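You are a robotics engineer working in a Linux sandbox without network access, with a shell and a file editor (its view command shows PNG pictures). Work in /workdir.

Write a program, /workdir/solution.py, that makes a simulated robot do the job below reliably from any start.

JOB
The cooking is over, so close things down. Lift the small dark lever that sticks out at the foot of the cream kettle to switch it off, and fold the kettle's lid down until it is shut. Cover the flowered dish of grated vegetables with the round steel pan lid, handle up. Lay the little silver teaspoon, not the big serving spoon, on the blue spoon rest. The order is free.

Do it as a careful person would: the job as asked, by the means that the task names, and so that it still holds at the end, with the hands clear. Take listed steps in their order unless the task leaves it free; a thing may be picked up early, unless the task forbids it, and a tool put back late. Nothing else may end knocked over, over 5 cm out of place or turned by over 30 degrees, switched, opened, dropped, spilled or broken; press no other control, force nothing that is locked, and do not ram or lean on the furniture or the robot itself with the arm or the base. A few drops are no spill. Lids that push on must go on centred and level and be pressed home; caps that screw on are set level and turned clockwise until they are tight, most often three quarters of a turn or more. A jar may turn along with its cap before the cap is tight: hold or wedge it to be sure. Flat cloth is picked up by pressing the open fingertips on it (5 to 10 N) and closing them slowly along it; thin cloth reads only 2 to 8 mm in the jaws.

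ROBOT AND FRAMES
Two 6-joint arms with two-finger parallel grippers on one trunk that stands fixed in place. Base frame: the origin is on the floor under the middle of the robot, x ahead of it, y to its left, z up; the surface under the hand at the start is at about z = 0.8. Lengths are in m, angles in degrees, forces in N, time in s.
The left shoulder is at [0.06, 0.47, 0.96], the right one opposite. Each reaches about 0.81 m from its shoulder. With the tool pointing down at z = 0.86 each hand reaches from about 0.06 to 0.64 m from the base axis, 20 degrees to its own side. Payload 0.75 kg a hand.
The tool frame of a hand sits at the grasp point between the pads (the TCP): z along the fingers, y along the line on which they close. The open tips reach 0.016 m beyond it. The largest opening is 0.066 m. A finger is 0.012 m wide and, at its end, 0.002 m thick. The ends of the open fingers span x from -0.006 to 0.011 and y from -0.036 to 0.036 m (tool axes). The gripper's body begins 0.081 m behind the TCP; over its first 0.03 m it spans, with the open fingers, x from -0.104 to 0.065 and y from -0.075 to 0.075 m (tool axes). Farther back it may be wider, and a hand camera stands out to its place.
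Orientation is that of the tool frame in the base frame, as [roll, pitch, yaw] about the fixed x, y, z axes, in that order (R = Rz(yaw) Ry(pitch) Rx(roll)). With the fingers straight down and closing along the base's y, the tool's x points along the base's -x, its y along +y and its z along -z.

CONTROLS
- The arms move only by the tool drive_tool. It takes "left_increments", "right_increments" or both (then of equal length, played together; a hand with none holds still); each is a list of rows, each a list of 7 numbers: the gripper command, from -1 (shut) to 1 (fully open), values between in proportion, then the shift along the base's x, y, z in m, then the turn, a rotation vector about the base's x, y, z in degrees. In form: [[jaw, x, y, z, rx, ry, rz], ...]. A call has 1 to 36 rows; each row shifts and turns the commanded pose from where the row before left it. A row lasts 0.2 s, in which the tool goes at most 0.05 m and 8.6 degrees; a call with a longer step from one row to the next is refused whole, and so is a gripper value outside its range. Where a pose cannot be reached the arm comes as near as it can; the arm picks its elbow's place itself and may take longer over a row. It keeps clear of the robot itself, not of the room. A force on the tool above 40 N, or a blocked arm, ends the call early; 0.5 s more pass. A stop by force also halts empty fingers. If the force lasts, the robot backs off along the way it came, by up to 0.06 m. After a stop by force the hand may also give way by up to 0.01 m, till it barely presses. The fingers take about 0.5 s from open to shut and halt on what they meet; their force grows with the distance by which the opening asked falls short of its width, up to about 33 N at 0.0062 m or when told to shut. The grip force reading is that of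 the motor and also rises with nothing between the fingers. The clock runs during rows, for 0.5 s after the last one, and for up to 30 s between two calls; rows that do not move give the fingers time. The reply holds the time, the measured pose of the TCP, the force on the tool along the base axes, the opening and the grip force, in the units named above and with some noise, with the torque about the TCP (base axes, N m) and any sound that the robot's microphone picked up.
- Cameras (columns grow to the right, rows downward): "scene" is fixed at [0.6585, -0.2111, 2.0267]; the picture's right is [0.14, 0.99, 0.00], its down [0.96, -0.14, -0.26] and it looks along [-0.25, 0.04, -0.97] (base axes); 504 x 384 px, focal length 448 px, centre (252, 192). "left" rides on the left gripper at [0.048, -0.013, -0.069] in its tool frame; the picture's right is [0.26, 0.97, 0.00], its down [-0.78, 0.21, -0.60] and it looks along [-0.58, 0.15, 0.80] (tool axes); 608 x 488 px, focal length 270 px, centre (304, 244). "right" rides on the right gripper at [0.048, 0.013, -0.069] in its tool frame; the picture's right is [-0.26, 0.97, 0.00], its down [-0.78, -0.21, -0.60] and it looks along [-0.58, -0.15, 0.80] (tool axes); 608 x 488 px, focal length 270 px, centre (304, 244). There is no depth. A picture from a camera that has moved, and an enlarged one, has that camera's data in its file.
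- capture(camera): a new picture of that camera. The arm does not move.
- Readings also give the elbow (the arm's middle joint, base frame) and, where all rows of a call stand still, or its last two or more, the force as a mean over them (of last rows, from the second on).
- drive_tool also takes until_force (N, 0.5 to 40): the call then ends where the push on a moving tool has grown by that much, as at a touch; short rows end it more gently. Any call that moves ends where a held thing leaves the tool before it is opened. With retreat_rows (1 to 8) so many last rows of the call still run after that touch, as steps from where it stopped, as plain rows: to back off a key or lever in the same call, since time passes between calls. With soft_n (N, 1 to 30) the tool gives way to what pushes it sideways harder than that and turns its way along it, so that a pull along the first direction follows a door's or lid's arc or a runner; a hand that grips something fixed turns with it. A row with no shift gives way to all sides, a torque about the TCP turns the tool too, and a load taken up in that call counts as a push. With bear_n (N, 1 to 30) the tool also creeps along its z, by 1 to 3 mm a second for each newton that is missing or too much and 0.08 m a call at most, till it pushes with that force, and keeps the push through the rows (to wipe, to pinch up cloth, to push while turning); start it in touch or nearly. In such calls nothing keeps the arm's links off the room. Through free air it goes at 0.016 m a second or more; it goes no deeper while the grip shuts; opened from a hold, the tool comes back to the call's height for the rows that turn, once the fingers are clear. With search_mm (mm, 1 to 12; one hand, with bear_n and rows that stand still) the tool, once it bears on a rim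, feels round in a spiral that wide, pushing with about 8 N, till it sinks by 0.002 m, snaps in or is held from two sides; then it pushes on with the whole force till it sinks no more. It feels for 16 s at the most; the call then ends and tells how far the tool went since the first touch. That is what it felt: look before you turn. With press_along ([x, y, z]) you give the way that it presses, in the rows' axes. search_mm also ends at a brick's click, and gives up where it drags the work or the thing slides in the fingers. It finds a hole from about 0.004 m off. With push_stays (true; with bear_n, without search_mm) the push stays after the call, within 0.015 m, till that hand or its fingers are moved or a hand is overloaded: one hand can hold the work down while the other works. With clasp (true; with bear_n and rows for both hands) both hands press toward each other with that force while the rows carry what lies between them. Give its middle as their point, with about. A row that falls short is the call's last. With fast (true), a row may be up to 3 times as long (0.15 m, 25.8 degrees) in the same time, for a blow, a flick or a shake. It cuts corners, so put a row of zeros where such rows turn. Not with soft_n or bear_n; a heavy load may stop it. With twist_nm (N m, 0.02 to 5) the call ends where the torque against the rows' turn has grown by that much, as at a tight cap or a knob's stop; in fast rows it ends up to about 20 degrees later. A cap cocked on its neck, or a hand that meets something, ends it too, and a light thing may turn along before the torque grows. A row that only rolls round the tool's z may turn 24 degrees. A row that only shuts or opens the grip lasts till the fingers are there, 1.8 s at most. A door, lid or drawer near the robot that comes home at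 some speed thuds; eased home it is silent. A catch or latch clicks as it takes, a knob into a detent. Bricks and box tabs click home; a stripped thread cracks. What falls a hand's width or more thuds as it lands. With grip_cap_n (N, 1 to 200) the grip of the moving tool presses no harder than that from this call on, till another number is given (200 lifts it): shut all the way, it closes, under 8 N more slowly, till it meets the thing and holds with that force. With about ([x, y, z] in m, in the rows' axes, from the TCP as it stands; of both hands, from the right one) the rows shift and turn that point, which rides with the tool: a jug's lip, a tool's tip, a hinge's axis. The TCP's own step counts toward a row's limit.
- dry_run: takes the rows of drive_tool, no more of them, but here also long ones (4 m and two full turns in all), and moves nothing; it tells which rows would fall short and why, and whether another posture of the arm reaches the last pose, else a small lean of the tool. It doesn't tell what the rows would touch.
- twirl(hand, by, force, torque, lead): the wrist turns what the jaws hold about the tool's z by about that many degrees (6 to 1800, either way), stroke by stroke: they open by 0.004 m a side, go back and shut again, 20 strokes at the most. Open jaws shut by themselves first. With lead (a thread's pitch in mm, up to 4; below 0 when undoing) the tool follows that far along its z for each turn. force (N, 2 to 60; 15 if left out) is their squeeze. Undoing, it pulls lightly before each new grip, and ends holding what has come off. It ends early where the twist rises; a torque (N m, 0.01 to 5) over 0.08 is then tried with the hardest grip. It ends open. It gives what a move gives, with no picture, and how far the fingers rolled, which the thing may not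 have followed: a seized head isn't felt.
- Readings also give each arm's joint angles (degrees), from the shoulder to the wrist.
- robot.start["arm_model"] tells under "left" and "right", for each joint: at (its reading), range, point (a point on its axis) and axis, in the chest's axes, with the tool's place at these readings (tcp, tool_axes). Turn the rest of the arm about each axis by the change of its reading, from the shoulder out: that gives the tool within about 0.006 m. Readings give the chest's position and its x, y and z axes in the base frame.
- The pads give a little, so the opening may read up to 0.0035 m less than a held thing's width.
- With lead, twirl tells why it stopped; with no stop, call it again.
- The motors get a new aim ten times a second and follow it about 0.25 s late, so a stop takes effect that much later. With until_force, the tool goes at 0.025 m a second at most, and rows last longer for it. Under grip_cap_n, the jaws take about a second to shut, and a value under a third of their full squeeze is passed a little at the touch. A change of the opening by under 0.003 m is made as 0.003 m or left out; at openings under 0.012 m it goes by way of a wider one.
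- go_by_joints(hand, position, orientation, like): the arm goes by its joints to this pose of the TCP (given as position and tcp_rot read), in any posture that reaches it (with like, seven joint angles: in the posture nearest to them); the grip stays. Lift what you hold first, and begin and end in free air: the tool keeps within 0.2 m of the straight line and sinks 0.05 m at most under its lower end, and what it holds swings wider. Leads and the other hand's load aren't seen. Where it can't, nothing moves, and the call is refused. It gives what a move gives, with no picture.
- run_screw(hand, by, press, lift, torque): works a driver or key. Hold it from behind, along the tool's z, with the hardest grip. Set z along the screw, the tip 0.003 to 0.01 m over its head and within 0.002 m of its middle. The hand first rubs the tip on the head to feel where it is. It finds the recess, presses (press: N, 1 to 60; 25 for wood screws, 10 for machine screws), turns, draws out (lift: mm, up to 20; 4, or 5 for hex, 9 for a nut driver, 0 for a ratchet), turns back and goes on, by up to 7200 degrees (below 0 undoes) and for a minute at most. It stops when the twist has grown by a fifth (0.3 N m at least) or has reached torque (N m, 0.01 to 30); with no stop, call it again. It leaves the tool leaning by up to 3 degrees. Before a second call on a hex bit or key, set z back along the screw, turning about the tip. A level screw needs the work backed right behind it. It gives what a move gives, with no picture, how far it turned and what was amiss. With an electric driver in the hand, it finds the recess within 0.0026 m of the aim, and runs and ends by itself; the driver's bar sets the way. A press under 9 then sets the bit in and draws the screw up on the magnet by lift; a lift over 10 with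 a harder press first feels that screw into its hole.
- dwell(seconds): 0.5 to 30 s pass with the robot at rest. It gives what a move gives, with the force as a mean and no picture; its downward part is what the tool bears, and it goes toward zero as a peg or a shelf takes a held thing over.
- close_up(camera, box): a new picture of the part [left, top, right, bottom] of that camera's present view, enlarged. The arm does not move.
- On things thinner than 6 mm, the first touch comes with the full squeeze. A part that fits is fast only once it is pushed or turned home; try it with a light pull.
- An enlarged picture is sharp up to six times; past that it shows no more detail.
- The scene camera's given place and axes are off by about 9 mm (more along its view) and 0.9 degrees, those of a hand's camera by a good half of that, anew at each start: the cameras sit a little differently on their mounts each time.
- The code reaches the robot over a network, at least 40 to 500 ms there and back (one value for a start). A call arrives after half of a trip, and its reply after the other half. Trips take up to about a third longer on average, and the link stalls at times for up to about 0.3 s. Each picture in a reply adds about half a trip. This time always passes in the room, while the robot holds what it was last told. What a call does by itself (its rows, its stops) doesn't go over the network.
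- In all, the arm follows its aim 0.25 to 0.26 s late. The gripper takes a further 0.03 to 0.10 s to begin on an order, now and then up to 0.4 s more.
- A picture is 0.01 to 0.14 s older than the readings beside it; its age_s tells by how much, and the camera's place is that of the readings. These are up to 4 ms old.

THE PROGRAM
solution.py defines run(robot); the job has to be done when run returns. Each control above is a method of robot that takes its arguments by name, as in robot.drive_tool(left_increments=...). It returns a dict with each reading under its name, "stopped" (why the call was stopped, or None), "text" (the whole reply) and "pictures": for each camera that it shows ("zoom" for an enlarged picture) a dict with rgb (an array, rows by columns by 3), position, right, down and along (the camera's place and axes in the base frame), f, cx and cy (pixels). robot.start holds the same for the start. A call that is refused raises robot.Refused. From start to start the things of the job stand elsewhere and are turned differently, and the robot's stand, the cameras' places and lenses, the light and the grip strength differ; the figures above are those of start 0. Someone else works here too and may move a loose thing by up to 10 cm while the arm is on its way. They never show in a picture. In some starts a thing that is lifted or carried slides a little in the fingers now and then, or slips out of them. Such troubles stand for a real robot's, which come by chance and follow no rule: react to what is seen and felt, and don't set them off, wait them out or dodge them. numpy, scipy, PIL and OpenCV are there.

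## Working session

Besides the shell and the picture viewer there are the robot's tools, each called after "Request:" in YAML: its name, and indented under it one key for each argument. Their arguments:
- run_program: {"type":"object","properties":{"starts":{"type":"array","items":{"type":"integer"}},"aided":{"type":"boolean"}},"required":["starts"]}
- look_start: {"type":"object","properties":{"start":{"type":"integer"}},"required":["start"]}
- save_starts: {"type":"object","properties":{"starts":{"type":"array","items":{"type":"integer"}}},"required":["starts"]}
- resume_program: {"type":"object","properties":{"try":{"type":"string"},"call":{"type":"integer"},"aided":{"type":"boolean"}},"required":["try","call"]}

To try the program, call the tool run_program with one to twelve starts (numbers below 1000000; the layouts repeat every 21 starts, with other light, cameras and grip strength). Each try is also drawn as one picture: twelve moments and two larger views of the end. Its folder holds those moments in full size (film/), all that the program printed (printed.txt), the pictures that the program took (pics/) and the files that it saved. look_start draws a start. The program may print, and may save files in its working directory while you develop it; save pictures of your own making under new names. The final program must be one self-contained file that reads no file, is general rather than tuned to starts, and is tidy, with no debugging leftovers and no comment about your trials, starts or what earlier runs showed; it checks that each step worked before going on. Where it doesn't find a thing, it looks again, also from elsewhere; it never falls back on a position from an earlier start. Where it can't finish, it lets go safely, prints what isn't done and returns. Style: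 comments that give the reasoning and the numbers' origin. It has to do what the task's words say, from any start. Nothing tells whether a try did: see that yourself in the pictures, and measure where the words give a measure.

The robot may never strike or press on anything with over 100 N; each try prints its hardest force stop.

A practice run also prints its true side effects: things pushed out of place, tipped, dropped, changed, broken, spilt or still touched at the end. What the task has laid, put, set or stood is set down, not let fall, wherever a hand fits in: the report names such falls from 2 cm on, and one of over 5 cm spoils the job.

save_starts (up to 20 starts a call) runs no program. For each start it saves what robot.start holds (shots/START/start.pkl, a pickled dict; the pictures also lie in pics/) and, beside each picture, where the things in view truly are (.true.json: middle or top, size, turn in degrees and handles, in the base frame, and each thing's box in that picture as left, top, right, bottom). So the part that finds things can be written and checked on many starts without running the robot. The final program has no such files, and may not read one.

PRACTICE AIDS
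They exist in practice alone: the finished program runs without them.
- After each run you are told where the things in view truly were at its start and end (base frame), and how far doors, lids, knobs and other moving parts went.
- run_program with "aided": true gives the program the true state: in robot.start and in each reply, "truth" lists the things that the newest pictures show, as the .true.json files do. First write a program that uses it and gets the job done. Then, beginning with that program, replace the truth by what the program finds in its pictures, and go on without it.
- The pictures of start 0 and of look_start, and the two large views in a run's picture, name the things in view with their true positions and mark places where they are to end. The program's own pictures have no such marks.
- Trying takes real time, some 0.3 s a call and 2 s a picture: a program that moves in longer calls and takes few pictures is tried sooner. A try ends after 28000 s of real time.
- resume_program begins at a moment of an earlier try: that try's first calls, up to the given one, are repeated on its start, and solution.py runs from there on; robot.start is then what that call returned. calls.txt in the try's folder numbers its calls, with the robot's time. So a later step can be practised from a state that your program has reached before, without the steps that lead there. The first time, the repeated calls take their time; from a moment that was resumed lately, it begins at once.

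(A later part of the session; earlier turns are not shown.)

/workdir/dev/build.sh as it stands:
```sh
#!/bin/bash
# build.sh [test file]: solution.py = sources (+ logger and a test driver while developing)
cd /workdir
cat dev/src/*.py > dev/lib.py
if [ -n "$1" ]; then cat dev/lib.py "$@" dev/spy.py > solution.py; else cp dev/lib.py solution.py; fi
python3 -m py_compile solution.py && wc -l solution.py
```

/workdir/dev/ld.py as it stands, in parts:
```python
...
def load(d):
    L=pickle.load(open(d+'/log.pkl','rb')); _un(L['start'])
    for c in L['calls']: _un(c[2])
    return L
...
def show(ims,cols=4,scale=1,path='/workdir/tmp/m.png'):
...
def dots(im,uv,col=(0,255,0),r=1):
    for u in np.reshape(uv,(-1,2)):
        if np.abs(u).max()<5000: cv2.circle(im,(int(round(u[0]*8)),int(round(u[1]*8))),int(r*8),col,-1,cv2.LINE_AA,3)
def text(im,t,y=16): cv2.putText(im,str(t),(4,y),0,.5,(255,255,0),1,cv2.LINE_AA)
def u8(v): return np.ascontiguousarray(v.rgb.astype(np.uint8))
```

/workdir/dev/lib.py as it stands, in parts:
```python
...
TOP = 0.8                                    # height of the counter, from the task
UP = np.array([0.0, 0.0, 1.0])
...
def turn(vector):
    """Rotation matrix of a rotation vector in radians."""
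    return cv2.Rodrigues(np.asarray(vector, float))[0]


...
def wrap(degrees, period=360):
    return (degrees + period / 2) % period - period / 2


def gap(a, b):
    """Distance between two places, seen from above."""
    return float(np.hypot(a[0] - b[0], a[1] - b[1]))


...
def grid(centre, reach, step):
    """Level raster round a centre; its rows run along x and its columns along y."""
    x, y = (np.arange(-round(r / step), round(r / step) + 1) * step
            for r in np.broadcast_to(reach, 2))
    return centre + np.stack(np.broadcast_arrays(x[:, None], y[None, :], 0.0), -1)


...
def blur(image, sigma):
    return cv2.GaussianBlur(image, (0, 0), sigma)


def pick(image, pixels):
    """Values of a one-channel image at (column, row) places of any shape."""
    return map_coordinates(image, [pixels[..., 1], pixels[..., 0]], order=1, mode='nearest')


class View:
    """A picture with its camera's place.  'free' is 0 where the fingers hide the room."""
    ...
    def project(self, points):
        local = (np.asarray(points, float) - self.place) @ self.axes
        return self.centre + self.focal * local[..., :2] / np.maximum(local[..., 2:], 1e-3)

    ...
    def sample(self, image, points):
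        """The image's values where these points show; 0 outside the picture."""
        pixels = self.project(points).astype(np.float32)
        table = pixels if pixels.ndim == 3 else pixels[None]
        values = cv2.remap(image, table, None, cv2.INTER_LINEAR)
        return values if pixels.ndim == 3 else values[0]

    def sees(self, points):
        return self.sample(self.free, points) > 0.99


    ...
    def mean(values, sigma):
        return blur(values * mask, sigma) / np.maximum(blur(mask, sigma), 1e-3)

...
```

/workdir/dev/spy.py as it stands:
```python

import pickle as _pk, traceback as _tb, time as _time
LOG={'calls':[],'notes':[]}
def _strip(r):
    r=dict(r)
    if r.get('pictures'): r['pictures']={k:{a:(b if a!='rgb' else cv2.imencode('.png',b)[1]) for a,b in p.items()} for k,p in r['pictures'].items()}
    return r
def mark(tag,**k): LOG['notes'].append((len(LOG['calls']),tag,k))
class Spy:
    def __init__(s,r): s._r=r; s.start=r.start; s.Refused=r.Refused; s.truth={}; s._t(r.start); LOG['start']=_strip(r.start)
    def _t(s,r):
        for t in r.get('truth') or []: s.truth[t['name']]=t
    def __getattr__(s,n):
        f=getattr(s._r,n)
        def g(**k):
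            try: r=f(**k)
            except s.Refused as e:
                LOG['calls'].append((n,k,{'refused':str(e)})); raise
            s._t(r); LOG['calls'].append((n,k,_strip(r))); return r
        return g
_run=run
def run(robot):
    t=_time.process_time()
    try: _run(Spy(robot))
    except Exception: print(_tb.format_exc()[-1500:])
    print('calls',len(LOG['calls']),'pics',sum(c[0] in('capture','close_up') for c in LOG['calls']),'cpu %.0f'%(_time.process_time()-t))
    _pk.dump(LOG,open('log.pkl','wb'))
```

Request:
run_program:
  starts: [3,5,7,8,9,11,18,19]
  aided: true

```text
start 3: the program ran to its end; ended at 77 s after 64 calls; force stops 0; side effects: none; picture: runs/009_start3/film.png
truly, at the start (base frame, m): kettle switch middle [0.394, -0.025, 0.829], turned to 14.0 degrees (shut 0.0, open 14.0); kettle lid middle [0.491, -0.023, 1.072], turned to 81.7 degrees (shut 0.0, open 82.0); steel pan lid middle [0.71, -0.182, 0.817], turned -90.0 degrees; flowered bowl middle [0.51, -0.2, 0.825], turned -90.0 degrees; teaspoon middle [0.314, -0.176, 0.807], turned -99.0 degrees; spoon rest middle [0.422, -0.421, 0.814], turned 79.0 degrees; place mat middle [0.412, 0.555, 0.803], turned -90.0 degrees; kettle middle [0.49, -0.001, 0.914], turned -90.0 degrees
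truly, at the end (base frame, m): kettle switch middle [0.394, -0.025, 0.829], turned to 14.0 degrees (shut 0.0, open 14.0); kettle lid middle [0.491, -0.023, 1.072], turned to 81.7 degrees (shut 0.0, open 82.0); steel pan lid middle [0.71, -0.182, 0.817], turned -90.0 degrees; flowered bowl middle [0.51, -0.2, 0.825], turned -90.0 degrees; teaspoon middle [0.314, -0.176, 0.807], turned -99.0 degrees; spoon rest middle [0.422, -0.421, 0.814], turned 79.0 degrees; sponge middle [0.6, -0.38, 0.816]; trivet middle [0.685, -0.51, 0.809], turned -90.0 degrees; small plate knob middle [0.761, -0.126, 0.842], turned to -0.0 degrees (shut 0.0, open -250.0); broad wooden spoon middle [0.689, -0.07, 0.973], turned -117.0 degrees; kettle middle [0.49, -0.001, 0.914], turned -90.0 degrees; kettle base middle [0.49, 0.03, 0.811], turned -90.0 degrees; place mat middle [0.412, 0.555, 0.803], turned -90.0 degrees; small saucepan middle [0.698, 0.057, 0.929], turned -90.0 degrees
truly, parts that move: kettle switch turns from 0 (shut) to 14 (open) degrees: 14 at the start, 14 to 14 on the way, 14 at the end; kettle lid turns from 0 (shut) to 82 (open) degrees: 81.7 at the start, 81.7 to 81.7 on the way, 81.7 at the end; small plate knob turns from 0 (shut) to -250 (open) degrees: -0 at the start, -0 to -0 on the way, -0 at the end; large plate knob turns from 0 (shut) to -250 (open) degrees: -0 at the start, -0 to -0 on the way, -0 at the end
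cal 0.95 5.5; cal 0.96 5.1; cal 0.90 2.1; cal 0.87 2.0; kside 0.87 1.9; lever1 0.86 0.7; lever2 0.76 0.9; spoon1 0.86 0.6; spoon2 0.78 0.7; rest 0.89 1.0; lid1 0.87 1.1; lid2 0.93 0.8;
[(1, 2.0), (1, 3.4), (1, 3.8), (1, 3.3), (1, 2.1), (1, 1.6), (4, 0.8), (2, 1.5), (1, 2.5), (3, 0.9), (2, 0.8), (2, 1.4), (4, 1.4), (5, 1.3), (1, 7.9)]
calls 64 pics 32 cpu 12

start 5: the program ran to its end; ended at 75 s after 57 calls; force stops 0; side effects: none; picture: runs/009_start5/film.png
truly, at the start (base frame, m): kettle switch middle [0.344, 0.025, 0.829], turned to 14.0 degrees (shut 0.0, open 14.0); kettle lid middle [0.441, 0.027, 1.072], turned to 81.7 degrees (shut 0.0, open 82.0); steel pan lid middle [0.66, -0.132, 0.817], turned -90.0 degrees; flowered bowl middle [0.46, -0.15, 0.825], turned -90.0 degrees; teaspoon middle [0.247, -0.137, 0.807], turned -82.0 degrees; spoon rest middle [0.33, -0.399, 0.814], turned 122.0 degrees; place mat middle [0.362, 0.605, 0.803], turned -90.0 degrees; kettle middle [0.44, 0.048, 0.914], turned -90.0 degrees
truly, at the end (base frame, m): kettle switch middle [0.344, 0.025, 0.829], turned to 14.0 degrees (shut 0.0, open 14.0); kettle lid middle [0.441, 0.027, 1.072], turned to 81.7 degrees (shut 0.0, open 82.0); steel pan lid middle [0.633, -0.192, 0.817], turned -91.0 degrees; flowered bowl middle [0.46, -0.15, 0.825], turned -90.0 degrees; teaspoon middle [0.247, -0.137, 0.807], turned -82.0 degrees; spoon rest middle [0.33, -0.399, 0.814], turned 122.0 degrees; sponge middle [0.55, -0.33, 0.816]; trivet middle [0.635, -0.46, 0.809], turned -90.0 degrees; small plate knob middle [0.711, -0.076, 0.842], turned to -0.0 degrees (shut 0.0, open -250.0); broad wooden spoon middle [0.639, -0.02, 0.973], turned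 -117.0 degrees; kettle middle [0.44, 0.048, 0.914], turned -90.0 degrees; small saucepan middle [0.648, 0.107, 0.929], turned -90.0 degrees; kettle base middle [0.44, 0.08, 0.811], turned -90.0 degrees; place mat middle [0.362, 0.605, 0.803], turned -90.0 degrees; pasta bowl middle [0.87, -0.49, 0.822], turned -90.0 degrees
truly, parts that move: kettle switch turns from 0 (shut) to 14 (open) degrees: 14 at the start, 14 to 14 on the way, 14 at the end; kettle lid turns from 0 (shut) to 82 (open) degrees: 81.7 at the start, 81.7 to 81.7 on the way, 81.7 at the end; small plate knob turns from 0 (shut) to -250 (open) degrees: -0 at the start, -0 to -0 on the way, -0 at the end; large plate knob turns from 0 (shut) to -250 (open) degrees: -0 at the start, -0 to -0 on the way, -0 at the end
cal 0.94 30.2; cal 0.91 4.8; cal 0.90 2.7; cal 0.89 1.5; kside 0.82 0.6; lever1 0.80 2.2; lever2 0.43 4.4; spoon1 0.75 0.8; spoon2 0.71 1.1; rest 0.89 0.4; lid1 0.87 1.4; lid2 0.94 1.5;
[(1, 2.3), (1, 2.8), (1, 4.4), (1, 3.0), (1, 3.5), (1, 1.9), (3, 1.1), (2, 0.3), (1, 3.7), (2, 0.7), (3, 0.7), (2, 0.3), (4, 1.3), (2, 1.5), (1, 6.6)]
calls 57 pics 29 cpu 11

start 7: the program ran to its end; ended at 74 s after 62 calls; force stops 0; side effects: none; picture: runs/009_start7/film.png
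truly, at the start (base frame, m): kettle switch middle [0.344, 0.025, 0.829], turned to 14.0 degrees (shut 0.0, open 14.0); kettle lid middle [0.441, 0.027, 1.072], turned to 81.7 degrees (shut 0.0, open 82.0); steel pan lid middle [0.66, -0.132, 0.817], turned -90.0 degrees; flowered bowl middle [0.46, -0.15, 0.825], turned -90.0 degrees; teaspoon middle [0.322, -0.102, 0.807], turned 69.0 degrees; spoon rest middle [0.352, -0.365, 0.814], turned 51.0 degrees; kettle middle [0.44, 0.048, 0.914], turned -90.0 degrees; place mat middle [0.362, 0.605, 0.803], turned -90.0 degrees
truly, at the end (base frame, m): kettle switch middle [0.344, 0.025, 0.829], turned to 14.0 degrees (shut 0.0, open 14.0); kettle lid middle [0.441, 0.027, 1.072], turned to 81.7 degrees (shut 0.0, open 82.0); steel pan lid middle [0.66, -0.132, 0.817], turned -90.0 degrees; flowered bowl middle [0.46, -0.15, 0.825], turned -90.0 degrees; teaspoon middle [0.322, -0.102, 0.807], turned 69.0 degrees; spoon rest middle [0.352, -0.365, 0.814], turned 51.0 degrees; sponge middle [0.55, -0.33, 0.816]; trivet middle [0.635, -0.46, 0.809], turned -90.0 degrees; small plate knob middle [0.711, -0.076, 0.842], turned to -0.0 degrees (shut 0.0, open -250.0); broad wooden spoon middle [0.639, -0.02, 0.973], turned -117.0 degrees; kettle middle [0.44, 0.048, 0.914], turned -90.0 degrees; kettle base middle [0.44, 0.08, 0.811], turned -90.0 degrees; place mat middle [0.362, 0.605, 0.803], turned -90.0 degrees; small saucepan middle [0.648, 0.107, 0.929], turned -90.0 degrees; pasta bowl middle [0.87, -0.49, 0.822], turned -90.0 degrees
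truly, parts that move: kettle switch turns from 0 (shut) to 14 (open) degrees: 14 at the start, 14 to 14 on the way, 14 at the end; kettle lid turns from 0 (shut) to 82 (open) degrees: 81.7 at the start, 81.7 to 81.7 on the way, 81.7 at the end; small plate knob turns from 0 (shut) to -250 (open) degrees: -0 at the start, -0 to -0 on the way, -0 at the end; large plate knob turns from 0 (shut) to -250 (open) degrees: -0 at the start, -0 to -0 on the way, -0 at the end
cal 0.93 15.7; cal 0.93 6.5; cal 0.91 1.9; cal 0.86 3.4; kside 0.69 2.2; lever1 0.60 0.6; lever2 0.00 29.4; spoon1 0.41 1.4; spoon2 0.46 1.2; rest 0.89 0.7; lid1 0.86 2.1; lid2 0.93 0.9;
[(1, 2.8), (1, 3.1), (1, 4.3), (1, 2.8), (1, 2.5), (1, 1.9), (5, 0.3), (2, 1.0), (1, 4.4), (3, 1.1), (2, 0.6), (2, 0.5), (5, 1.2), (4, 1.1), (1, 9.7)]
calls 62 pics 29 cpu 11

start 8: the program ran to its end; ended at 63 s after 55 calls; force stops 0; side effects: none; picture: runs/009_start8/film.png
truly, at the start (base frame, m): kettle switch middle [0.344, 0.025, 0.829], turned to 14.0 degrees (shut 0.0, open 14.0); kettle lid middle [0.441, 0.027, 1.072], turned to 81.7 degrees (shut 0.0, open 82.0); steel pan lid middle [0.66, -0.132, 0.817], turned -90.0 degrees; flowered bowl middle [0.46, -0.15, 0.825], turned -90.0 degrees; teaspoon middle [0.307, -0.111, 0.807], turned -122.0 degrees; spoon rest middle [0.358, -0.349, 0.814], turned -8.0 degrees; place mat middle [0.362, 0.605, 0.803], turned -90.0 degrees; kettle middle [0.44, 0.049, 0.914], turned -90.0 degrees
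truly, at the end (base frame, m): kettle switch middle [0.344, 0.025, 0.829], turned to 14.0 degrees (shut 0.0, open 14.0); kettle lid middle [0.441, 0.027, 1.072], turned to 81.7 degrees (shut 0.0, open 82.0); steel pan lid middle [0.66, -0.132, 0.817], turned -90.0 degrees; flowered bowl middle [0.46, -0.15, 0.825], turned -90.0 degrees; teaspoon middle [0.307, -0.111, 0.807], turned -122.0 degrees; spoon rest middle [0.358, -0.349, 0.814], turned -8.0 degrees; sponge middle [0.55, -0.33, 0.816]; trivet middle [0.635, -0.46, 0.809], turned -90.0 degrees; small plate knob middle [0.711, -0.076, 0.842], turned to -0.0 degrees (shut 0.0, open -250.0); broad wooden spoon middle [0.639, -0.02, 0.973], turned -117.0 degrees; kettle middle [0.44, 0.049, 0.914], turned -90.0 degrees; kettle base middle [0.44, 0.08, 0.811], turned -90.0 degrees; place mat middle [0.362, 0.605, 0.803], turned -90.0 degrees; small saucepan middle [0.648, 0.107, 0.929], turned -90.0 degrees; pasta bowl middle [0.87, -0.49, 0.822], turned -90.0 degrees
truly, parts that move: kettle switch turns from 0 (shut) to 14 (open) degrees: 14 at the start, 14 to 14 on the way, 14 at the end; kettle lid turns from 0 (shut) to 82 (open) degrees: 81.7 at the start, 81.7 to 81.7 on the way, 81.7 at the end; small plate knob turns from 0 (shut) to -250 (open) degrees: -0 at the start, -0 to -0 on the way, -0 at the end; large plate knob turns from 0 (shut) to -250 (open) degrees: -0 at the start, -0 to -0 on the way, -0 at the end
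cal 0.94 12.2; cal 0.94 4.7; cal 0.92 1.2; cal 0.90 1.6; kside 0.94 1.4; lever1 0.93 1.1; lever2 0.90 1.2; spoon1 0.93 0.3; spoon2 0.92 0.3; rest 0.91 0.9; lid1 0.87 0.8; lid2 0.94 1.2;
[(1, 1.9), (1, 2.7), (1, 4.0), (1, 2.2), (1, 3.4), (1, 2.9), (2, 0.8), (2, 1.1), (1, 2.0), (2, 1.0), (2, 0.9), (2, 0.9), (3, 1.2), (3, 1.3), (1, 10.5)]
calls 55 pics 29 cpu 11

start 9: the program ran to its end; ended at 74 s after 62 calls; force stops 0; side effects: none; picture: runs/009_start9/film.png
truly, at the start (base frame, m): kettle switch middle [0.344, 0.075, 0.829], turned to 14.0 degrees (shut 0.0, open 14.0); kettle lid middle [0.441, 0.077, 1.072], turned to 81.7 degrees (shut 0.0, open 82.0); steel pan lid middle [0.66, -0.082, 0.817], turned -90.0 degrees; flowered bowl middle [0.46, -0.1, 0.825], turned -90.0 degrees; teaspoon middle [0.246, -0.001, 0.807], turned 95.0 degrees; spoon rest middle [0.351, -0.258, 0.814], turned 177.0 degrees; place mat middle [0.362, 0.655, 0.803], turned -90.0 degrees
truly, at the end (base frame, m): kettle switch middle [0.344, 0.075, 0.829], turned to 14.0 degrees (shut 0.0, open 14.0); kettle lid middle [0.441, 0.077, 1.072], turned to 81.7 degrees (shut 0.0, open 82.0); steel pan lid middle [0.66, -0.082, 0.817], turned -90.0 degrees; flowered bowl middle [0.46, -0.1, 0.825], turned -90.0 degrees; teaspoon middle [0.246, -0.001, 0.807], turned 95.0 degrees; spoon rest middle [0.351, -0.258, 0.814], turned 177.0 degrees; sponge middle [0.55, -0.28, 0.816]; trivet middle [0.635, -0.41, 0.809], turned -90.0 degrees; small plate knob middle [0.711, -0.026, 0.842], turned to -0.0 degrees (shut 0.0, open -250.0); broad wooden spoon middle [0.639, 0.03, 0.973], turned -117.0 degrees; kettle middle [0.44, 0.099, 0.914], turned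 -90.0 degrees; place mat middle [0.362, 0.655, 0.803], turned -90.0 degrees; kettle base middle [0.44, 0.13, 0.811], turned -90.0 degrees; small saucepan middle [0.648, 0.157, 0.929], turned -90.0 degrees
truly, parts that move: kettle switch turns from 0 (shut) to 14 (open) degrees: 14 at the start, 14 to 14 on the way, 14 at the end; kettle lid turns from 0 (shut) to 82 (open) degrees: 81.7 at the start, 81.7 to 81.7 on the way, 81.7 at the end; small plate knob turns from 0 (shut) to -250 (open) degrees: -0 at the start, -0 to -0 on the way, -0 at the end; large plate knob turns from 0 (shut) to -250 (open) degrees: -0 at the start, -0 to -0 on the way, -0 at the end
cal 0.82 10.6; cal 0.86 6.4; cal 0.91 2.7; cal 0.91 1.9; kside 0.89 1.2; lever1 0.89 2.1; lever2 0.84 1.2; spoon1 0.86 1.6; spoon2 0.85 1.0; rest 0.92 1.3; lid1 0.86 1.1; lid2 0.92 0.9;
[(1, 1.4), (1, 3.1), (1, 6.6), (1, 3.7), (1, 2.3), (1, 6.7), (2, 0.8), (1, 1.5), (1, 2.3), (2, 0.2), (1, 0.5), (3, 1.2), (3, 1.5), (6, 3.7), (1, 14.3)]
calls 62 pics 34 cpu 13

start 11: the program ran to its end; ended at 85 s after 62 calls; force stops 0; side effects: none; picture: runs/009_start11/film.png
truly, at the start (base frame, m): kettle switch middle [0.394, -0.025, 0.829], turned to 14.0 degrees (shut 0.0, open 14.0); kettle lid middle [0.491, -0.023, 1.072], turned to 81.7 degrees (shut 0.0, open 82.0); steel pan lid middle [0.71, -0.182, 0.817], turned -90.0 degrees; flowered bowl middle [0.51, -0.2, 0.825], turned -90.0 degrees; teaspoon middle [0.331, -0.186, 0.807], turned 152.0 degrees; spoon rest middle [0.334, -0.374, 0.814], turned -95.0 degrees; place mat middle [0.412, 0.555, 0.803], turned -90.0 degrees; kettle middle [0.49, -0.001, 0.914], turned -90.0 degrees
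truly, at the end (base frame, m): kettle switch middle [0.394, -0.025, 0.829], turned to 14.0 degrees (shut 0.0, open 14.0); kettle lid middle [0.491, -0.023, 1.072], turned to 81.7 degrees (shut 0.0, open 82.0); steel pan lid middle [0.71, -0.182, 0.817], turned -90.0 degrees; flowered bowl middle [0.51, -0.2, 0.825], turned -90.0 degrees; teaspoon middle [0.381, -0.127, 0.807], turned 143.0 degrees; spoon rest middle [0.334, -0.374, 0.814], turned -95.0 degrees; sponge middle [0.6, -0.38, 0.816]; trivet middle [0.685, -0.51, 0.809], turned -90.0 degrees; small plate knob middle [0.761, -0.126, 0.842], turned to -0.0 degrees (shut 0.0, open -250.0); broad wooden spoon middle [0.689, -0.07, 0.973], turned -117.0 degrees; kettle middle [0.49, -0.001, 0.914], turned -90.0 degrees; kettle base middle [0.49, 0.03, 0.811], turned -90.0 degrees; place mat middle [0.412, 0.555, 0.803], turned -90.0 degrees; small saucepan middle [0.698, 0.057, 0.929], turned -90.0 degrees
truly, parts that move: kettle switch turns from 0 (shut) to 14 (open) degrees: 14 at the start, 14 to 14 on the way, 14 at the end; kettle lid turns from 0 (shut) to 82 (open) degrees: 81.7 at the start, 81.7 to 81.7 on the way, 81.7 at the end; small plate knob turns from 0 (shut) to -250 (open) degrees: -0 at the start, -0 to -0 on the way, -0 at the end; large plate knob turns from 0 (shut) to -250 (open) degrees: -0 at the start, -0 to -0 on the way, -0 at the end
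cal 0.93 20.2; cal 0.97 7.8; cal 0.92 2.9; cal 0.93 2.4; kside 0.89 1.5; lever1 0.88 1.5; lever2 0.90 1.3; spoon1 0.94 0.6; spoon2 0.90 1.3; rest 0.92 1.3; lid1 0.85 1.0; lid2 0.93 0.9;
[(1, 1.8), (1, 2.5), (1, 3.9), (1, 1.9), (1, 2.2), (1, 4.1), (2, 1.4), (3, 0.6), (1, 2.3), (2, 0.8), (2, 1.1), (2, 0.9), (6, 0.6), (6, 1.3), (1, 6.4)]
calls 62 pics 29 cpu 12

start 18: the program ran to its end; ended at 80 s after 63 calls; force stops 0; side effects: none; picture: runs/009_start18/film.png
truly, at the start (base frame, m): kettle switch middle [0.344, -0.025, 0.829], turned to 14.0 degrees (shut 0.0, open 14.0); kettle lid middle [0.441, -0.023, 1.072], turned to 81.7 degrees (shut 0.0, open 82.0); steel pan lid middle [0.66, -0.182, 0.817], turned -90.0 degrees; flowered bowl middle [0.46, -0.2, 0.825], turned -90.0 degrees; teaspoon middle [0.297, -0.15, 0.807], turned 54.0 degrees; spoon rest middle [0.282, -0.382, 0.814], turned 101.0 degrees; place mat middle [0.362, 0.555, 0.803], turned -90.0 degrees; kettle middle [0.44, -0.002, 0.914], turned -90.0 degrees
truly, at the end (base frame, m): kettle switch middle [0.344, -0.025, 0.829], turned to 14.0 degrees (shut 0.0, open 14.0); kettle lid middle [0.441, -0.023, 1.072], turned to 81.7 degrees (shut 0.0, open 82.0); steel pan lid middle [0.66, -0.182, 0.817], turned -90.0 degrees; flowered bowl middle [0.46, -0.2, 0.825], turned -90.0 degrees; teaspoon middle [0.297, -0.15, 0.807], turned 54.0 degrees; spoon rest middle [0.282, -0.382, 0.814], turned 101.0 degrees; sponge middle [0.55, -0.38, 0.816]; trivet middle [0.635, -0.51, 0.809], turned -90.0 degrees; small plate knob middle [0.711, -0.126, 0.842], turned to -0.0 degrees (shut 0.0, open -250.0); broad wooden spoon middle [0.639, -0.07, 0.973], turned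 -117.0 degrees; kettle middle [0.44, -0.002, 0.914], turned -90.0 degrees; place mat middle [0.362, 0.555, 0.803], turned -90.0 degrees; small saucepan middle [0.648, 0.057, 0.929], turned -90.0 degrees; kettle base middle [0.44, 0.03, 0.811], turned -90.0 degrees; pasta bowl middle [0.87, -0.54, 0.822], turned -90.0 degrees
truly, parts that move: kettle switch turns from 0 (shut) to 14 (open) degrees: 14 at the start, 14 to 14 on the way, 14 at the end; kettle lid turns from 0 (shut) to 82 (open) degrees: 81.7 at the start, 81.7 to 81.7 on the way, 81.7 at the end; small plate knob turns from 0 (shut) to -250 (open) degrees: -0 at the start, -0 to -0 on the way, -0 at the end; large plate knob turns from 0 (shut) to -250 (open) degrees: -0 at the start, -0 to -0 on the way, -0 at the end
cal 0.95 15.5; cal 0.97 2.3; cal 0.91 2.1; cal 0.91 1.9; kside 0.86 0.7; lever1 0.80 1.2; lever2 0.49 1.3; spoon1 0.71 0.7; spoon2 0.69 0.9; rest 0.93 0.5; lid1 0.86 0.8; lid2 0.89 2.1;
[(1, 2.6), (1, 4.3), (1, 3.1), (1, 1.4), (1, 2.0), (1, 1.7), (4, 0.5), (5, 1.0), (1, 0.6), (2, 0.9), (2, 1.2), (3, 1.3), (3, 1.2), (2, 1.4), (1, 8.3)]
calls 63 pics 32 cpu 12

start 19: the program ran to its end; ended at 74 s after 64 calls; force stops 0; side effects: none; picture: runs/009_start19/film.png
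truly, at the start (base frame, m): kettle switch middle [0.344, 0.025, 0.829], turned to 14.0 degrees (shut 0.0, open 14.0); kettle lid middle [0.441, 0.027, 1.072], turned to 81.7 degrees (shut 0.0, open 82.0); steel pan lid middle [0.66, -0.132, 0.817], turned -90.0 degrees; flowered bowl middle [0.458, -0.166, 0.825], turned 178.0 degrees; teaspoon middle [0.295, -0.074, 0.807], turned 100.0 degrees; spoon rest middle [0.366, -0.416, 0.814], turned 174.0 degrees; place mat middle [0.362, 0.605, 0.803], turned -90.0 degrees; kettle middle [0.44, 0.048, 0.914], turned -90.0 degrees
truly, at the end (base frame, m): kettle switch middle [0.344, 0.025, 0.829], turned to 14.0 degrees (shut 0.0, open 14.0); kettle lid middle [0.441, 0.027, 1.072], turned to 81.7 degrees (shut 0.0, open 82.0); steel pan lid middle [0.66, -0.132, 0.817], turned -90.0 degrees; flowered bowl middle [0.458, -0.166, 0.825], turned 178.0 degrees; teaspoon middle [0.295, -0.074, 0.807], turned 100.0 degrees; spoon rest middle [0.366, -0.416, 0.814], turned 174.0 degrees; sponge middle [0.55, -0.33, 0.816]; trivet middle [0.635, -0.46, 0.809], turned -90.0 degrees; small plate knob middle [0.711, -0.076, 0.842], turned to -0.0 degrees (shut 0.0, open -250.0); broad wooden spoon middle [0.639, -0.02, 0.973], turned -117.0 degrees; kettle middle [0.44, 0.048, 0.914], turned -90.0 degrees; kettle base middle [0.44, 0.08, 0.811], turned -90.0 degrees; small saucepan middle [0.648, 0.107, 0.929], turned -90.0 degrees; place mat middle [0.362, 0.605, 0.803], turned -90.0 degrees; pasta bowl middle [0.87, -0.49, 0.822], turned -90.0 degrees
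truly, parts that move: kettle switch turns from 0 (shut) to 14 (open) degrees: 14 at the start, 14 to 14 on the way, 14 at the end; kettle lid turns from 0 (shut) to 82 (open) degrees: 81.7 at the start, 81.7 to 81.7 on the way, 81.7 at the end; small plate knob turns from 0 (shut) to -250 (open) degrees: -0 at the start, -0 to -0 on the way, -0 at the end; large plate knob turns from 0 (shut) to -250 (open) degrees: -0 at the start, -0 to -0 on the way, -0 at the end
cal 0.87 6.2; cal 0.85 5.1; cal 0.90 1.1; cal 0.90 1.8; kside 0.91 2.0; lever1 0.90 0.5; lever2 0.83 0.7; spoon1 0.90 0.6; spoon2 0.86 0.9; rest 0.91 0.5; lid1 0.88 1.3; lid2 0.91 1.0;
[(1, 2.8), (1, 5.9), (1, 2.6), (1, 1.4), (1, 2.4), (1, 3.4), (4, 1.0), (3, 1.1), (1, 3.2), (6, 1.1), (1, 0.9), (4, 1.2), (3, 1.4), (3, 0.5), (1, 6.7)]
calls 64 pics 30 cpu 11
```

```bash
cd /workdir; cat >> dev/ld.py <<'E'
def asview(d):
    v=View.__new__(View); v.__dict__.update(d); v.rgb=v.rgb.astype(np.float32); v.free=v.free.astype(np.float32); return v
def data(d):
    L=pickle.load(open(d+'/log.pkl','rb')); D={'dir':d,'L':L}
    for n,tag,k in L['notes']:
        if tag=='survey': D['survey']=asview(k['view'])
        if tag=='zoom': D['z '+k['name']]=asview(k['view'])
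        if tag=='look': D[k['name']]=asview(k['view']); D['n '+k['name']]=k
        if tag=='end': D.update(k)
    D['truth0']={t['name']:t for t in L['start']['truth']}
    return D
DS=sorted(glob.glob('/workdir/runs/00[89]_start*'),key=lambda d:int(d.split('start')[-1]))
E
cat > tmp/a.py <<'E'
import sys; sys.path.insert(0,'dev')
from ld import *
ims=[]
for d in DS:
    D=data(d); v=D['survey']; G=grid(np.array([.52,-.2,TOP]),(.34,.52),.0017); im=v.sample(v.rgb,G).clip(0,255).astype(np.uint8); text(im,d[-8:]); ims.append(im)
D=data(DS[4]); ims+=[u8(D['lever1'])[:400],u8(D['spoon1'])[:400]]
show(ims,3,1)
E
python3 tmp/a.py
```

```text
(no output)
```

View /workdir/tmp/m.png

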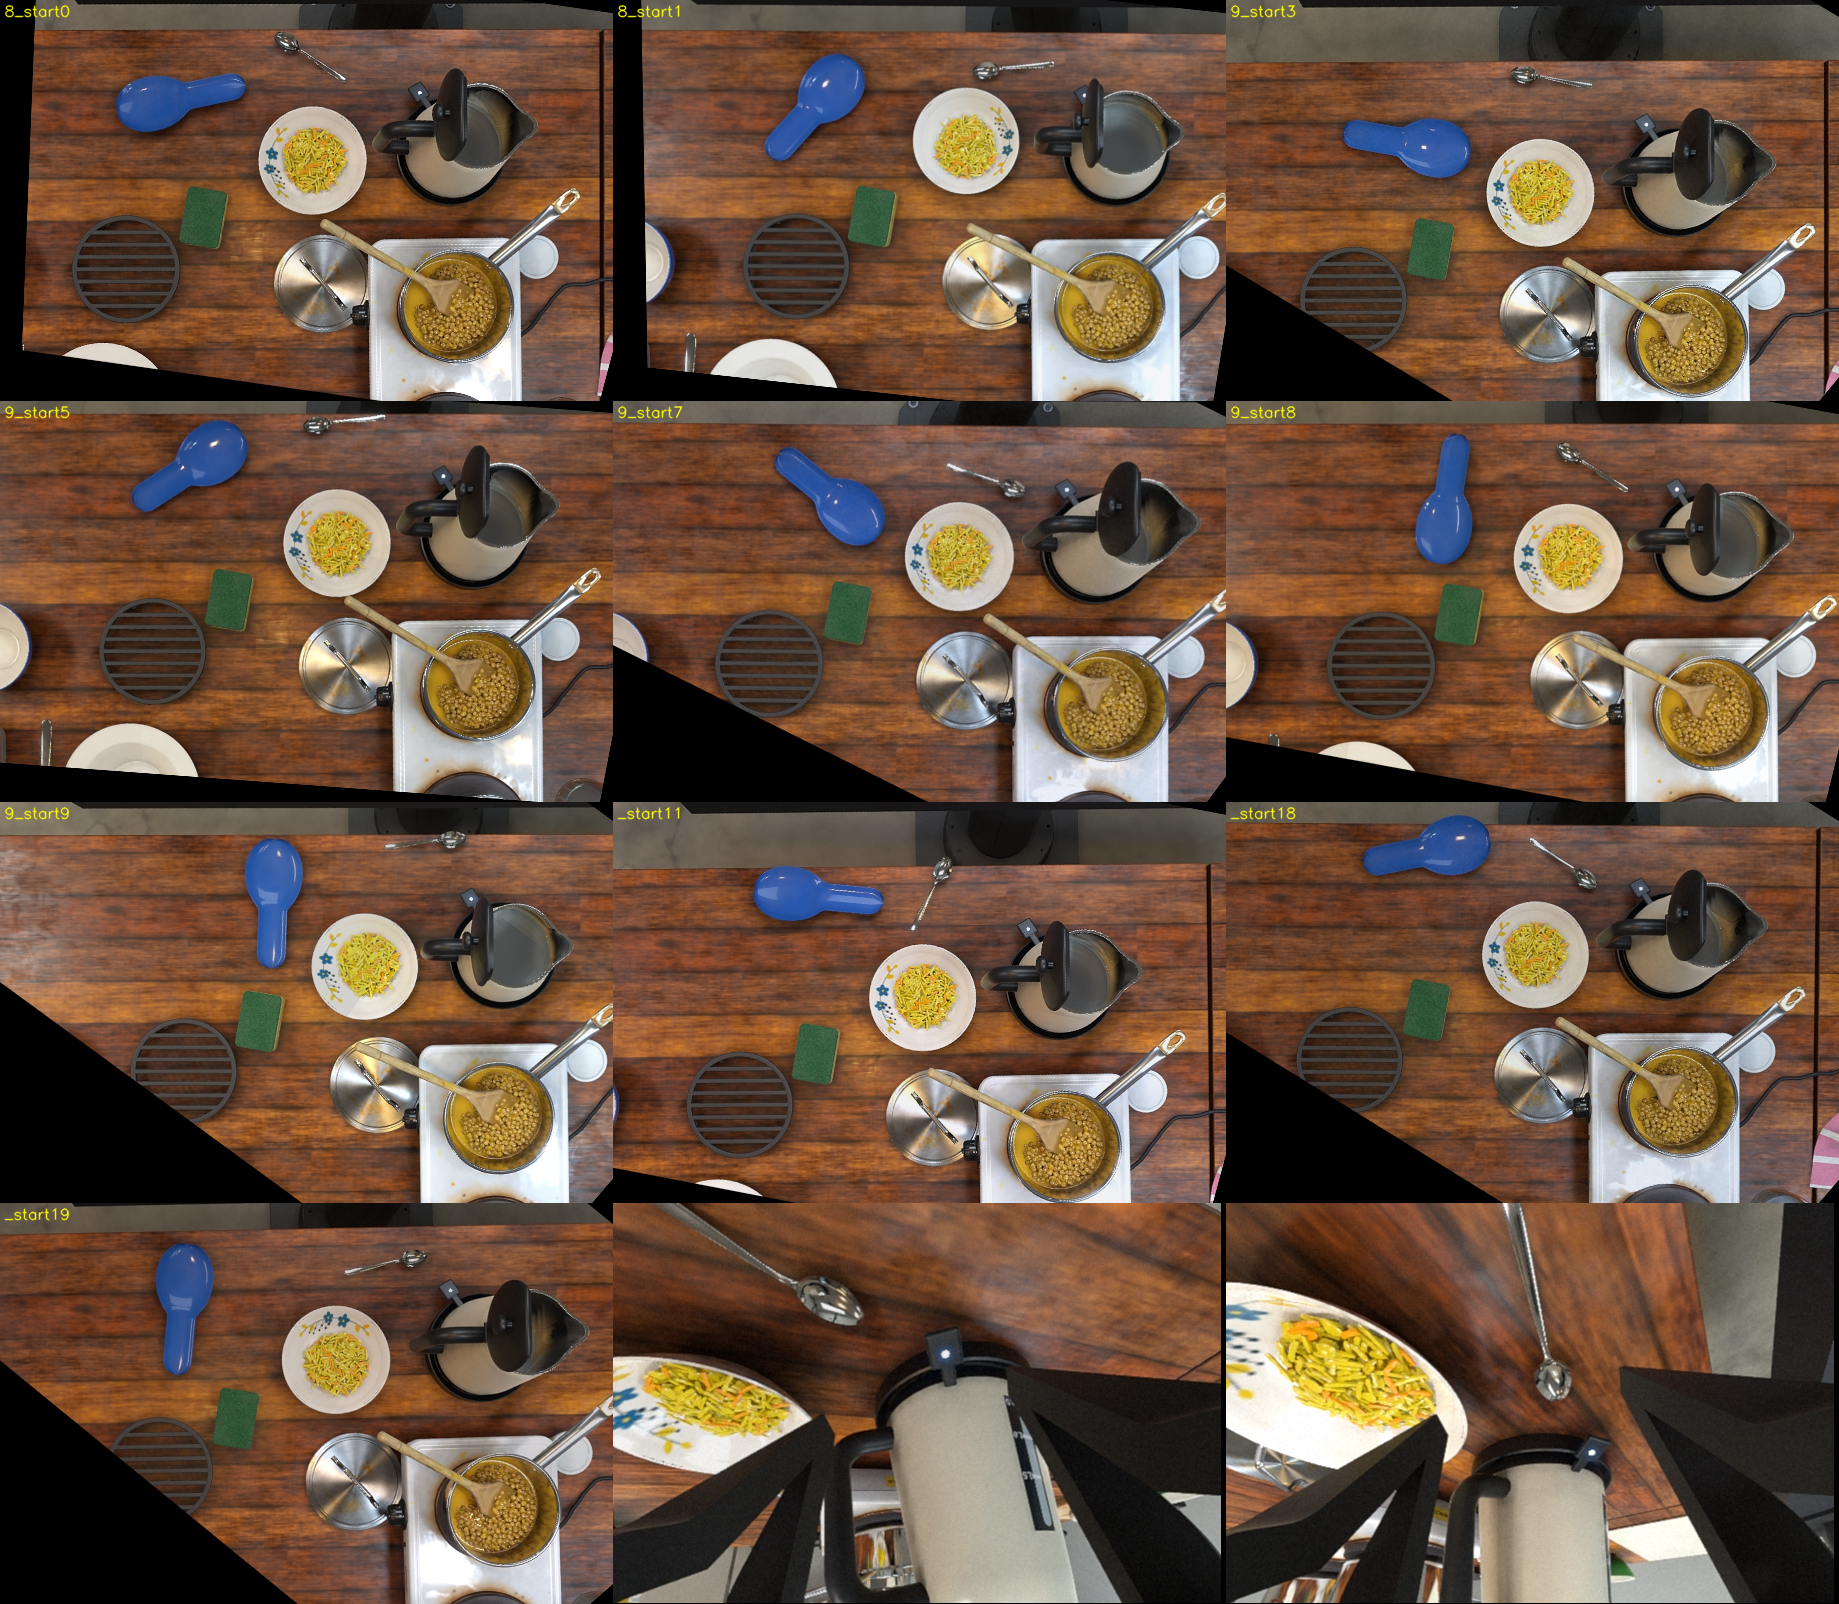

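```bash
cd /workdir; cat > dev/src/40_find.py <<'E'
# ---------------------------------------------------------------- finding things

def hues(view):
    """Brightness, ln(red / green) and ln(green / blue) of each pixel.

    The ratios hardly change with the light.  Wood has about 0.45 and 0.4, steel and white
    china 0 to 0.15 in both, the rest -0.5 and -0.6, the vegetables 0.15 and 1.2.
    """
    red, green, blue = np.moveaxis(blur(view.rgb, 0.6) + 6, -1, 0)
    return np.maximum(np.maximum(red, green), blue), np.log(red / green), np.log(green / blue)


def ramp(values, none, full):
    return np.clip((values - none) / (full - none), 0, 1)


def greyness(view):
    _, warm, _ = hues(view)
    return ramp(warm, 0.4, 0.05) * ramp(warm, -0.4, -0.1)


def blueness(view):
    _, warm, yellow = hues(view)
    return ramp(warm + yellow, 0.0, -0.6)


def whiteness(view):
    bright, warm, yellow = hues(view)
    return ramp(bright, 90, 170) * ramp(warm, 0.35, 0.15) * ramp(np.abs(yellow), 0.6, 0.3)


def yellowness(view):
    _, warm, yellow = hues(view)
    return ramp(yellow - 2 * np.abs(warm), 0.1, 0.6)


class Sighted:
    """Where a thing is: the middle of its foot, its yaw, and how well it fitted (0 to 1)."""

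    def __init__(self, place, yaw=0.0, score=0.0):
        self.place, self.yaw, self.score = np.array(place, float), float(yaw), float(score)

    def points(self, own):
        """Points given in the thing's own axes, in the map."""
        return self.place + np.asarray(own, float) @ turn(np.radians(self.yaw) * UP).T


class Outline:
    """The edge of a thing that is the same on both sides of its x axis.

    It fits where a measure of its colour is high just inside the edge and low just outside.
    """

    def __init__(self, stations, colour, turns=True):
        """'stations' are (x, half width, height) from one end to the other."""
        side = np.array(stations, float)
        run = np.r_[0, np.cumsum(np.linalg.norm(np.diff(side[:, :2], axis=0), axis=1))]
        even = (np.arange(50) + 0.5) / 50 * run[-1]
        side = np.column_stack([np.interp(even, run, column) for column in side.T])
        normals = np.cross(UP, np.gradient(side, axis=0))
        normals /= np.linalg.norm(normals, axis=1, keepdims=True)
        self.edge = np.vstack([side, side * [1, -1, 1]])
        self.normals = np.vstack([normals, normals * [1, -1, 1]])
        self.colour, self.turns = colour, turns

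    def pairs(self, width):
        inward = np.minimum(width, np.maximum(np.abs(self.edge[:, 1:2]), np.abs(self.normals[:, :1]) * width))
        return self.edge - inward * self.normals, self.edge + width * self.normals

    def contrast(self, view, image, thing, width):
        """Mean step across the edge; what the picture does not show counts for little."""
        inner, outer = (thing.points(p) for p in self.pairs(width))
        seen = view.sees(inner) & view.sees(outer)
        steps = pick(image, view.project(inner)) - pick(image, view.project(outer))
        return np.sum(steps * seen) / max(seen.sum(), 0.5 * len(seen))

    def fit(self, view, image, thing, widths=(0.004, 0.002, 0.0012)):
        """The best fit near a first guess; it is scored across 0.003 m each way."""
        def posed(v):
            return Sighted(thing.place + [v[0] / 1000, v[1] / 1000, 0], thing.yaw + v[2] * self.turns)

        best = np.zeros(3)
        for width in widths:
            best = minimize(lambda v: -self.contrast(view, image, posed(v), width), best,
                            method='Nelder-Mead',
                            options=dict(initial_simplex=best + 700 * width * np.eye(4, 3, -1),
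                                         xatol=0.1, fatol=1e-3)).x
        found = posed(best)
        found.score = self.contrast(view, image, found, 0.003)
        return found

    def search(self, view, centre, reach, count=4):
        """The likeliest places, best first, within that reach of a centre at foot height."""
        image = self.colour(view)
        step, height = 0.002, self.edge[:, 2].mean()
        half = int(np.abs(self.edge[:, :2]).max() / step) + 5
        raster = grid(centre + height * UP, np.add(reach, half * step), step)
        seen = view.sees(raster).astype(np.float32)
        flat = blur(view.sample(image, raster) * seen, 0.8) / np.maximum(blur(seen, 0.8), 0.01)
        filler = blur(flat * seen, 6) / np.maximum(blur(seen, 6), 0.01)
        flat = np.where(seen > 0, flat, filler)
        yaws = np.arange(0, 360, 4) if self.turns else [0]
        scores = []
        for yaw in yaws:
            kernel = np.zeros((2 * half + 1,) * 2, np.float32)
            for sign, own in zip((1, -1), self.pairs(0.005)):
                cells = np.round(Sighted(np.zeros(3), yaw).points(own) / step).astype(int) + half
                np.add.at(kernel, (cells[:, 0], cells[:, 1]), sign)
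            scores.append(cv2.matchTemplate(flat, kernel, cv2.TM_CCORR))
        scores, found = np.array(scores), []
        for _ in range(count):
            which, row, column = np.unravel_index(scores.argmax(), scores.shape)
            guess = Sighted(raster[row + half, column + half] - height * UP, yaws[which])
            found.append(self.fit(view, image, guess))
            alike = np.abs(wrap(np.subtract(yaws, guess.yaw))) < 45
            scores[alike, max(row - 15, 0):row + 16, max(column - 15, 0):column + 16] = -np.inf
        return sorted(found, key=lambda thing: -thing.score)


def arc(centre, length, width, height, first=180, last=0):
    """Stations along half an ellipse, or part of it."""
    return [(centre + length * np.cos(a), width * np.sin(a), height)
            for a in np.radians(np.linspace(first, last, 25))]


# Shapes as measured in the pictures, from the middle of each thing's foot; x points to the
# bowl of the spoon and of its rest.
SPOON = Outline(arc(-0.066, 0.004, 0.0045, 0.004, 180, 90) + [(-0.02, 0.003, 0.009), (0.02, 0.002, 0.011)]
                + arc(0.0475, 0.0225, 0.0145, 0.009, 168, 0), greyness)
REST = Outline(arc(-0.087, 0.022, 0.0225, 0.02, 180, 90) + arc(0.050, 0.059, 0.047, 0.02, 152, 0), blueness)
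DISH_RADIUS, DISH_HEIGHT, LID_RADIUS = 0.087, 0.05, 0.082
DISH = Outline(arc(0, DISH_RADIUS, DISH_RADIUS, DISH_HEIGHT), whiteness, turns=False)
LID = Outline(arc(0, LID_RADIUS, LID_RADIUS, 0.004), greyness, turns=False)


E
dev/build.sh dev/t_data.py
cat > tmp/a.py <<'E'
import sys; sys.path.insert(0,'dev')
from ld import *
C=np.array([.52,-.22,TOP]); res={}
for d in DS:
    D=data(d); v=D['survey']; T=D['truth0']; s=d[-7:]
    for n,O in (('teaspoon',SPOON),('spoon rest',REST),('flowered bowl',DISH),('steel pan lid',LID)):
        t=time.time(); F=O.search(v,C,(.32,.5)); c=np.array(T[n]['centre'])
        res[d,n]=min(F,key=lambda f:gap(f.place,c)-.02*f.score)
        s+=' | %s %.1fs '%(n[:5],time.time()-t)+' '.join('%s%.2f'%('*' if gap(f.place,c)<.045 else '',f.score) for f in F)
        if O.turns: s+=' dy %.0f'%wrap(F[0].yaw-T[n]['yaw'])
    print(s)
pickle.dump(res,open('tmp/res.pkl','wb'))
E
python3 tmp/a.py
```

```text
786 solution.py
_start0 | teasp 0.6s *0.74 0.63 0.62 0.61 dy 0 | spoon 0.4s *0.90 *0.90 0.41 *0.28 dy -1 | flowe 0.1s *0.81 0.38 0.24 0.21 | steel 0.1s *0.58 0.30 0.29 0.20
_start1 | teasp 0.4s *0.64 0.60 0.60 0.59 dy -0 | spoon 0.4s *0.52 0.31 *0.27 0.23 dy -0 | flowe 0.1s *1.00 0.44 0.38 0.21 | steel 0.1s *0.59 0.31 0.29 0.23
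_start3 | teasp 0.4s 0.85 *0.63 0.61 0.61 dy 10 | spoon 0.5s *0.62 *0.62 0.27 *0.24 dy 1 | flowe 0.1s *0.94 0.23 0.23 0.15 | steel 0.1s *0.61 0.33 0.30 0.27
_start5 | teasp 0.4s *0.70 0.65 0.64 0.63 dy -0 | spoon 0.4s *0.57 0.34 0.30 *0.27 dy 2 | flowe 0.2s *0.99 0.40 0.38 0.22 | steel 0.1s *0.67 0.28 0.28 0.22
_start7 | teasp 0.4s 0.62 0.60 0.60 0.59 dy -159 | spoon 0.4s *0.57 0.31 *0.27 *0.26 dy -0 | flowe 0.1s *0.61 0.50 0.26 0.23 | steel 0.1s *0.53 0.28 0.26 0.24
_start8 | teasp 0.4s *0.83 0.61 0.60 0.59 dy -0 | spoon 0.3s *0.89 *0.89 0.37 *0.29 dy -1 | flowe 0.1s *0.56 0.37 0.25 0.23 | steel 0.1s *0.54 0.28 0.27 0.20
_start9 | teasp 0.4s 0.95 *0.67 0.61 0.59 dy 174 | spoon 0.4s *0.75 *0.75 0.30 *0.26 dy 2 | flowe 0.1s *1.00 0.24 0.23 0.17 | steel 0.1s *0.64 0.32 0.31 0.30
start11 | teasp 0.4s 0.63 *0.63 0.61 0.60 dy 118 | spoon 0.4s *0.93 *0.93 0.43 *0.29 dy -0 | flowe 0.2s *1.00 0.26 0.22 0.18 | steel 0.1s *0.65 0.31 0.30 0.22
start18 | teasp 0.4s 0.79 0.62 *0.62 0.62 dy -144 | spoon 0.5s *0.57 *0.57 0.32 *0.28 dy -0 | flowe 0.1s *1.00 0.25 0.18 0.17 | steel 0.2s *0.70 0.33 0.30 0.29
start19 | teasp 0.5s *0.77 0.72 0.57 0.52 dy 2 | spoon 0.5s *0.66 *0.66 0.31 *0.27 dy 2 | flowe 0.2s *0.85 0.19 0.16 0.12 | steel 0.1s *0.56 0.27 0.23 0.21
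```

```bash
cd /workdir; cat > tmp/a.py <<'E'
import sys; sys.path.insert(0,'dev')
from ld import *
res=pickle.load(open('tmp/res.pkl','rb')); ims=[]
for d in DS[:9]:
    D=data(d); T=D['truth0']
    for n,O,R,z in (('teaspoon',SPOON,(.085,.03),.008),('spoon rest',REST,(.125,.06),.02)):
        v=D['z '+n]; f=O.search(v,res[d,'spoon rest'].place if n!='teaspoon' else np.array(T[n]['centre'][:2]+[TOP]),.02)[0]
        if n!='teaspoon' and abs(wrap(f.yaw-T[n]['yaw']))>90: f=O.fit(v,O.colour(v),Sighted(f.place,f.yaw+180))
        st=.0004 if n=='teaspoon' else .0006
        G=f.points(grid(np.array([0,0,z]),R,st))
        im=v.rgb.copy(); e=np.dstack([O.colour(v)*255]*3).astype(np.float32)
        a=v.sample(im,G).astype(np.uint8); b=v.sample(e,G).astype(np.uint8)
        uv=(O.edge[:,1::-1]+R[::-1])/st; dots(b,uv,(255,0,0),.8); a=np.hstack([a,b]); text(a,'%.2f'%f.score); ims.append(a)
W=np.vstack([np.hstack([i[:417] for i in ims[k:k+6]]) for k in (0,6,12)]); show([W],1,.9)
E
python3 tmp/a.py
```

```text
(no output)
```

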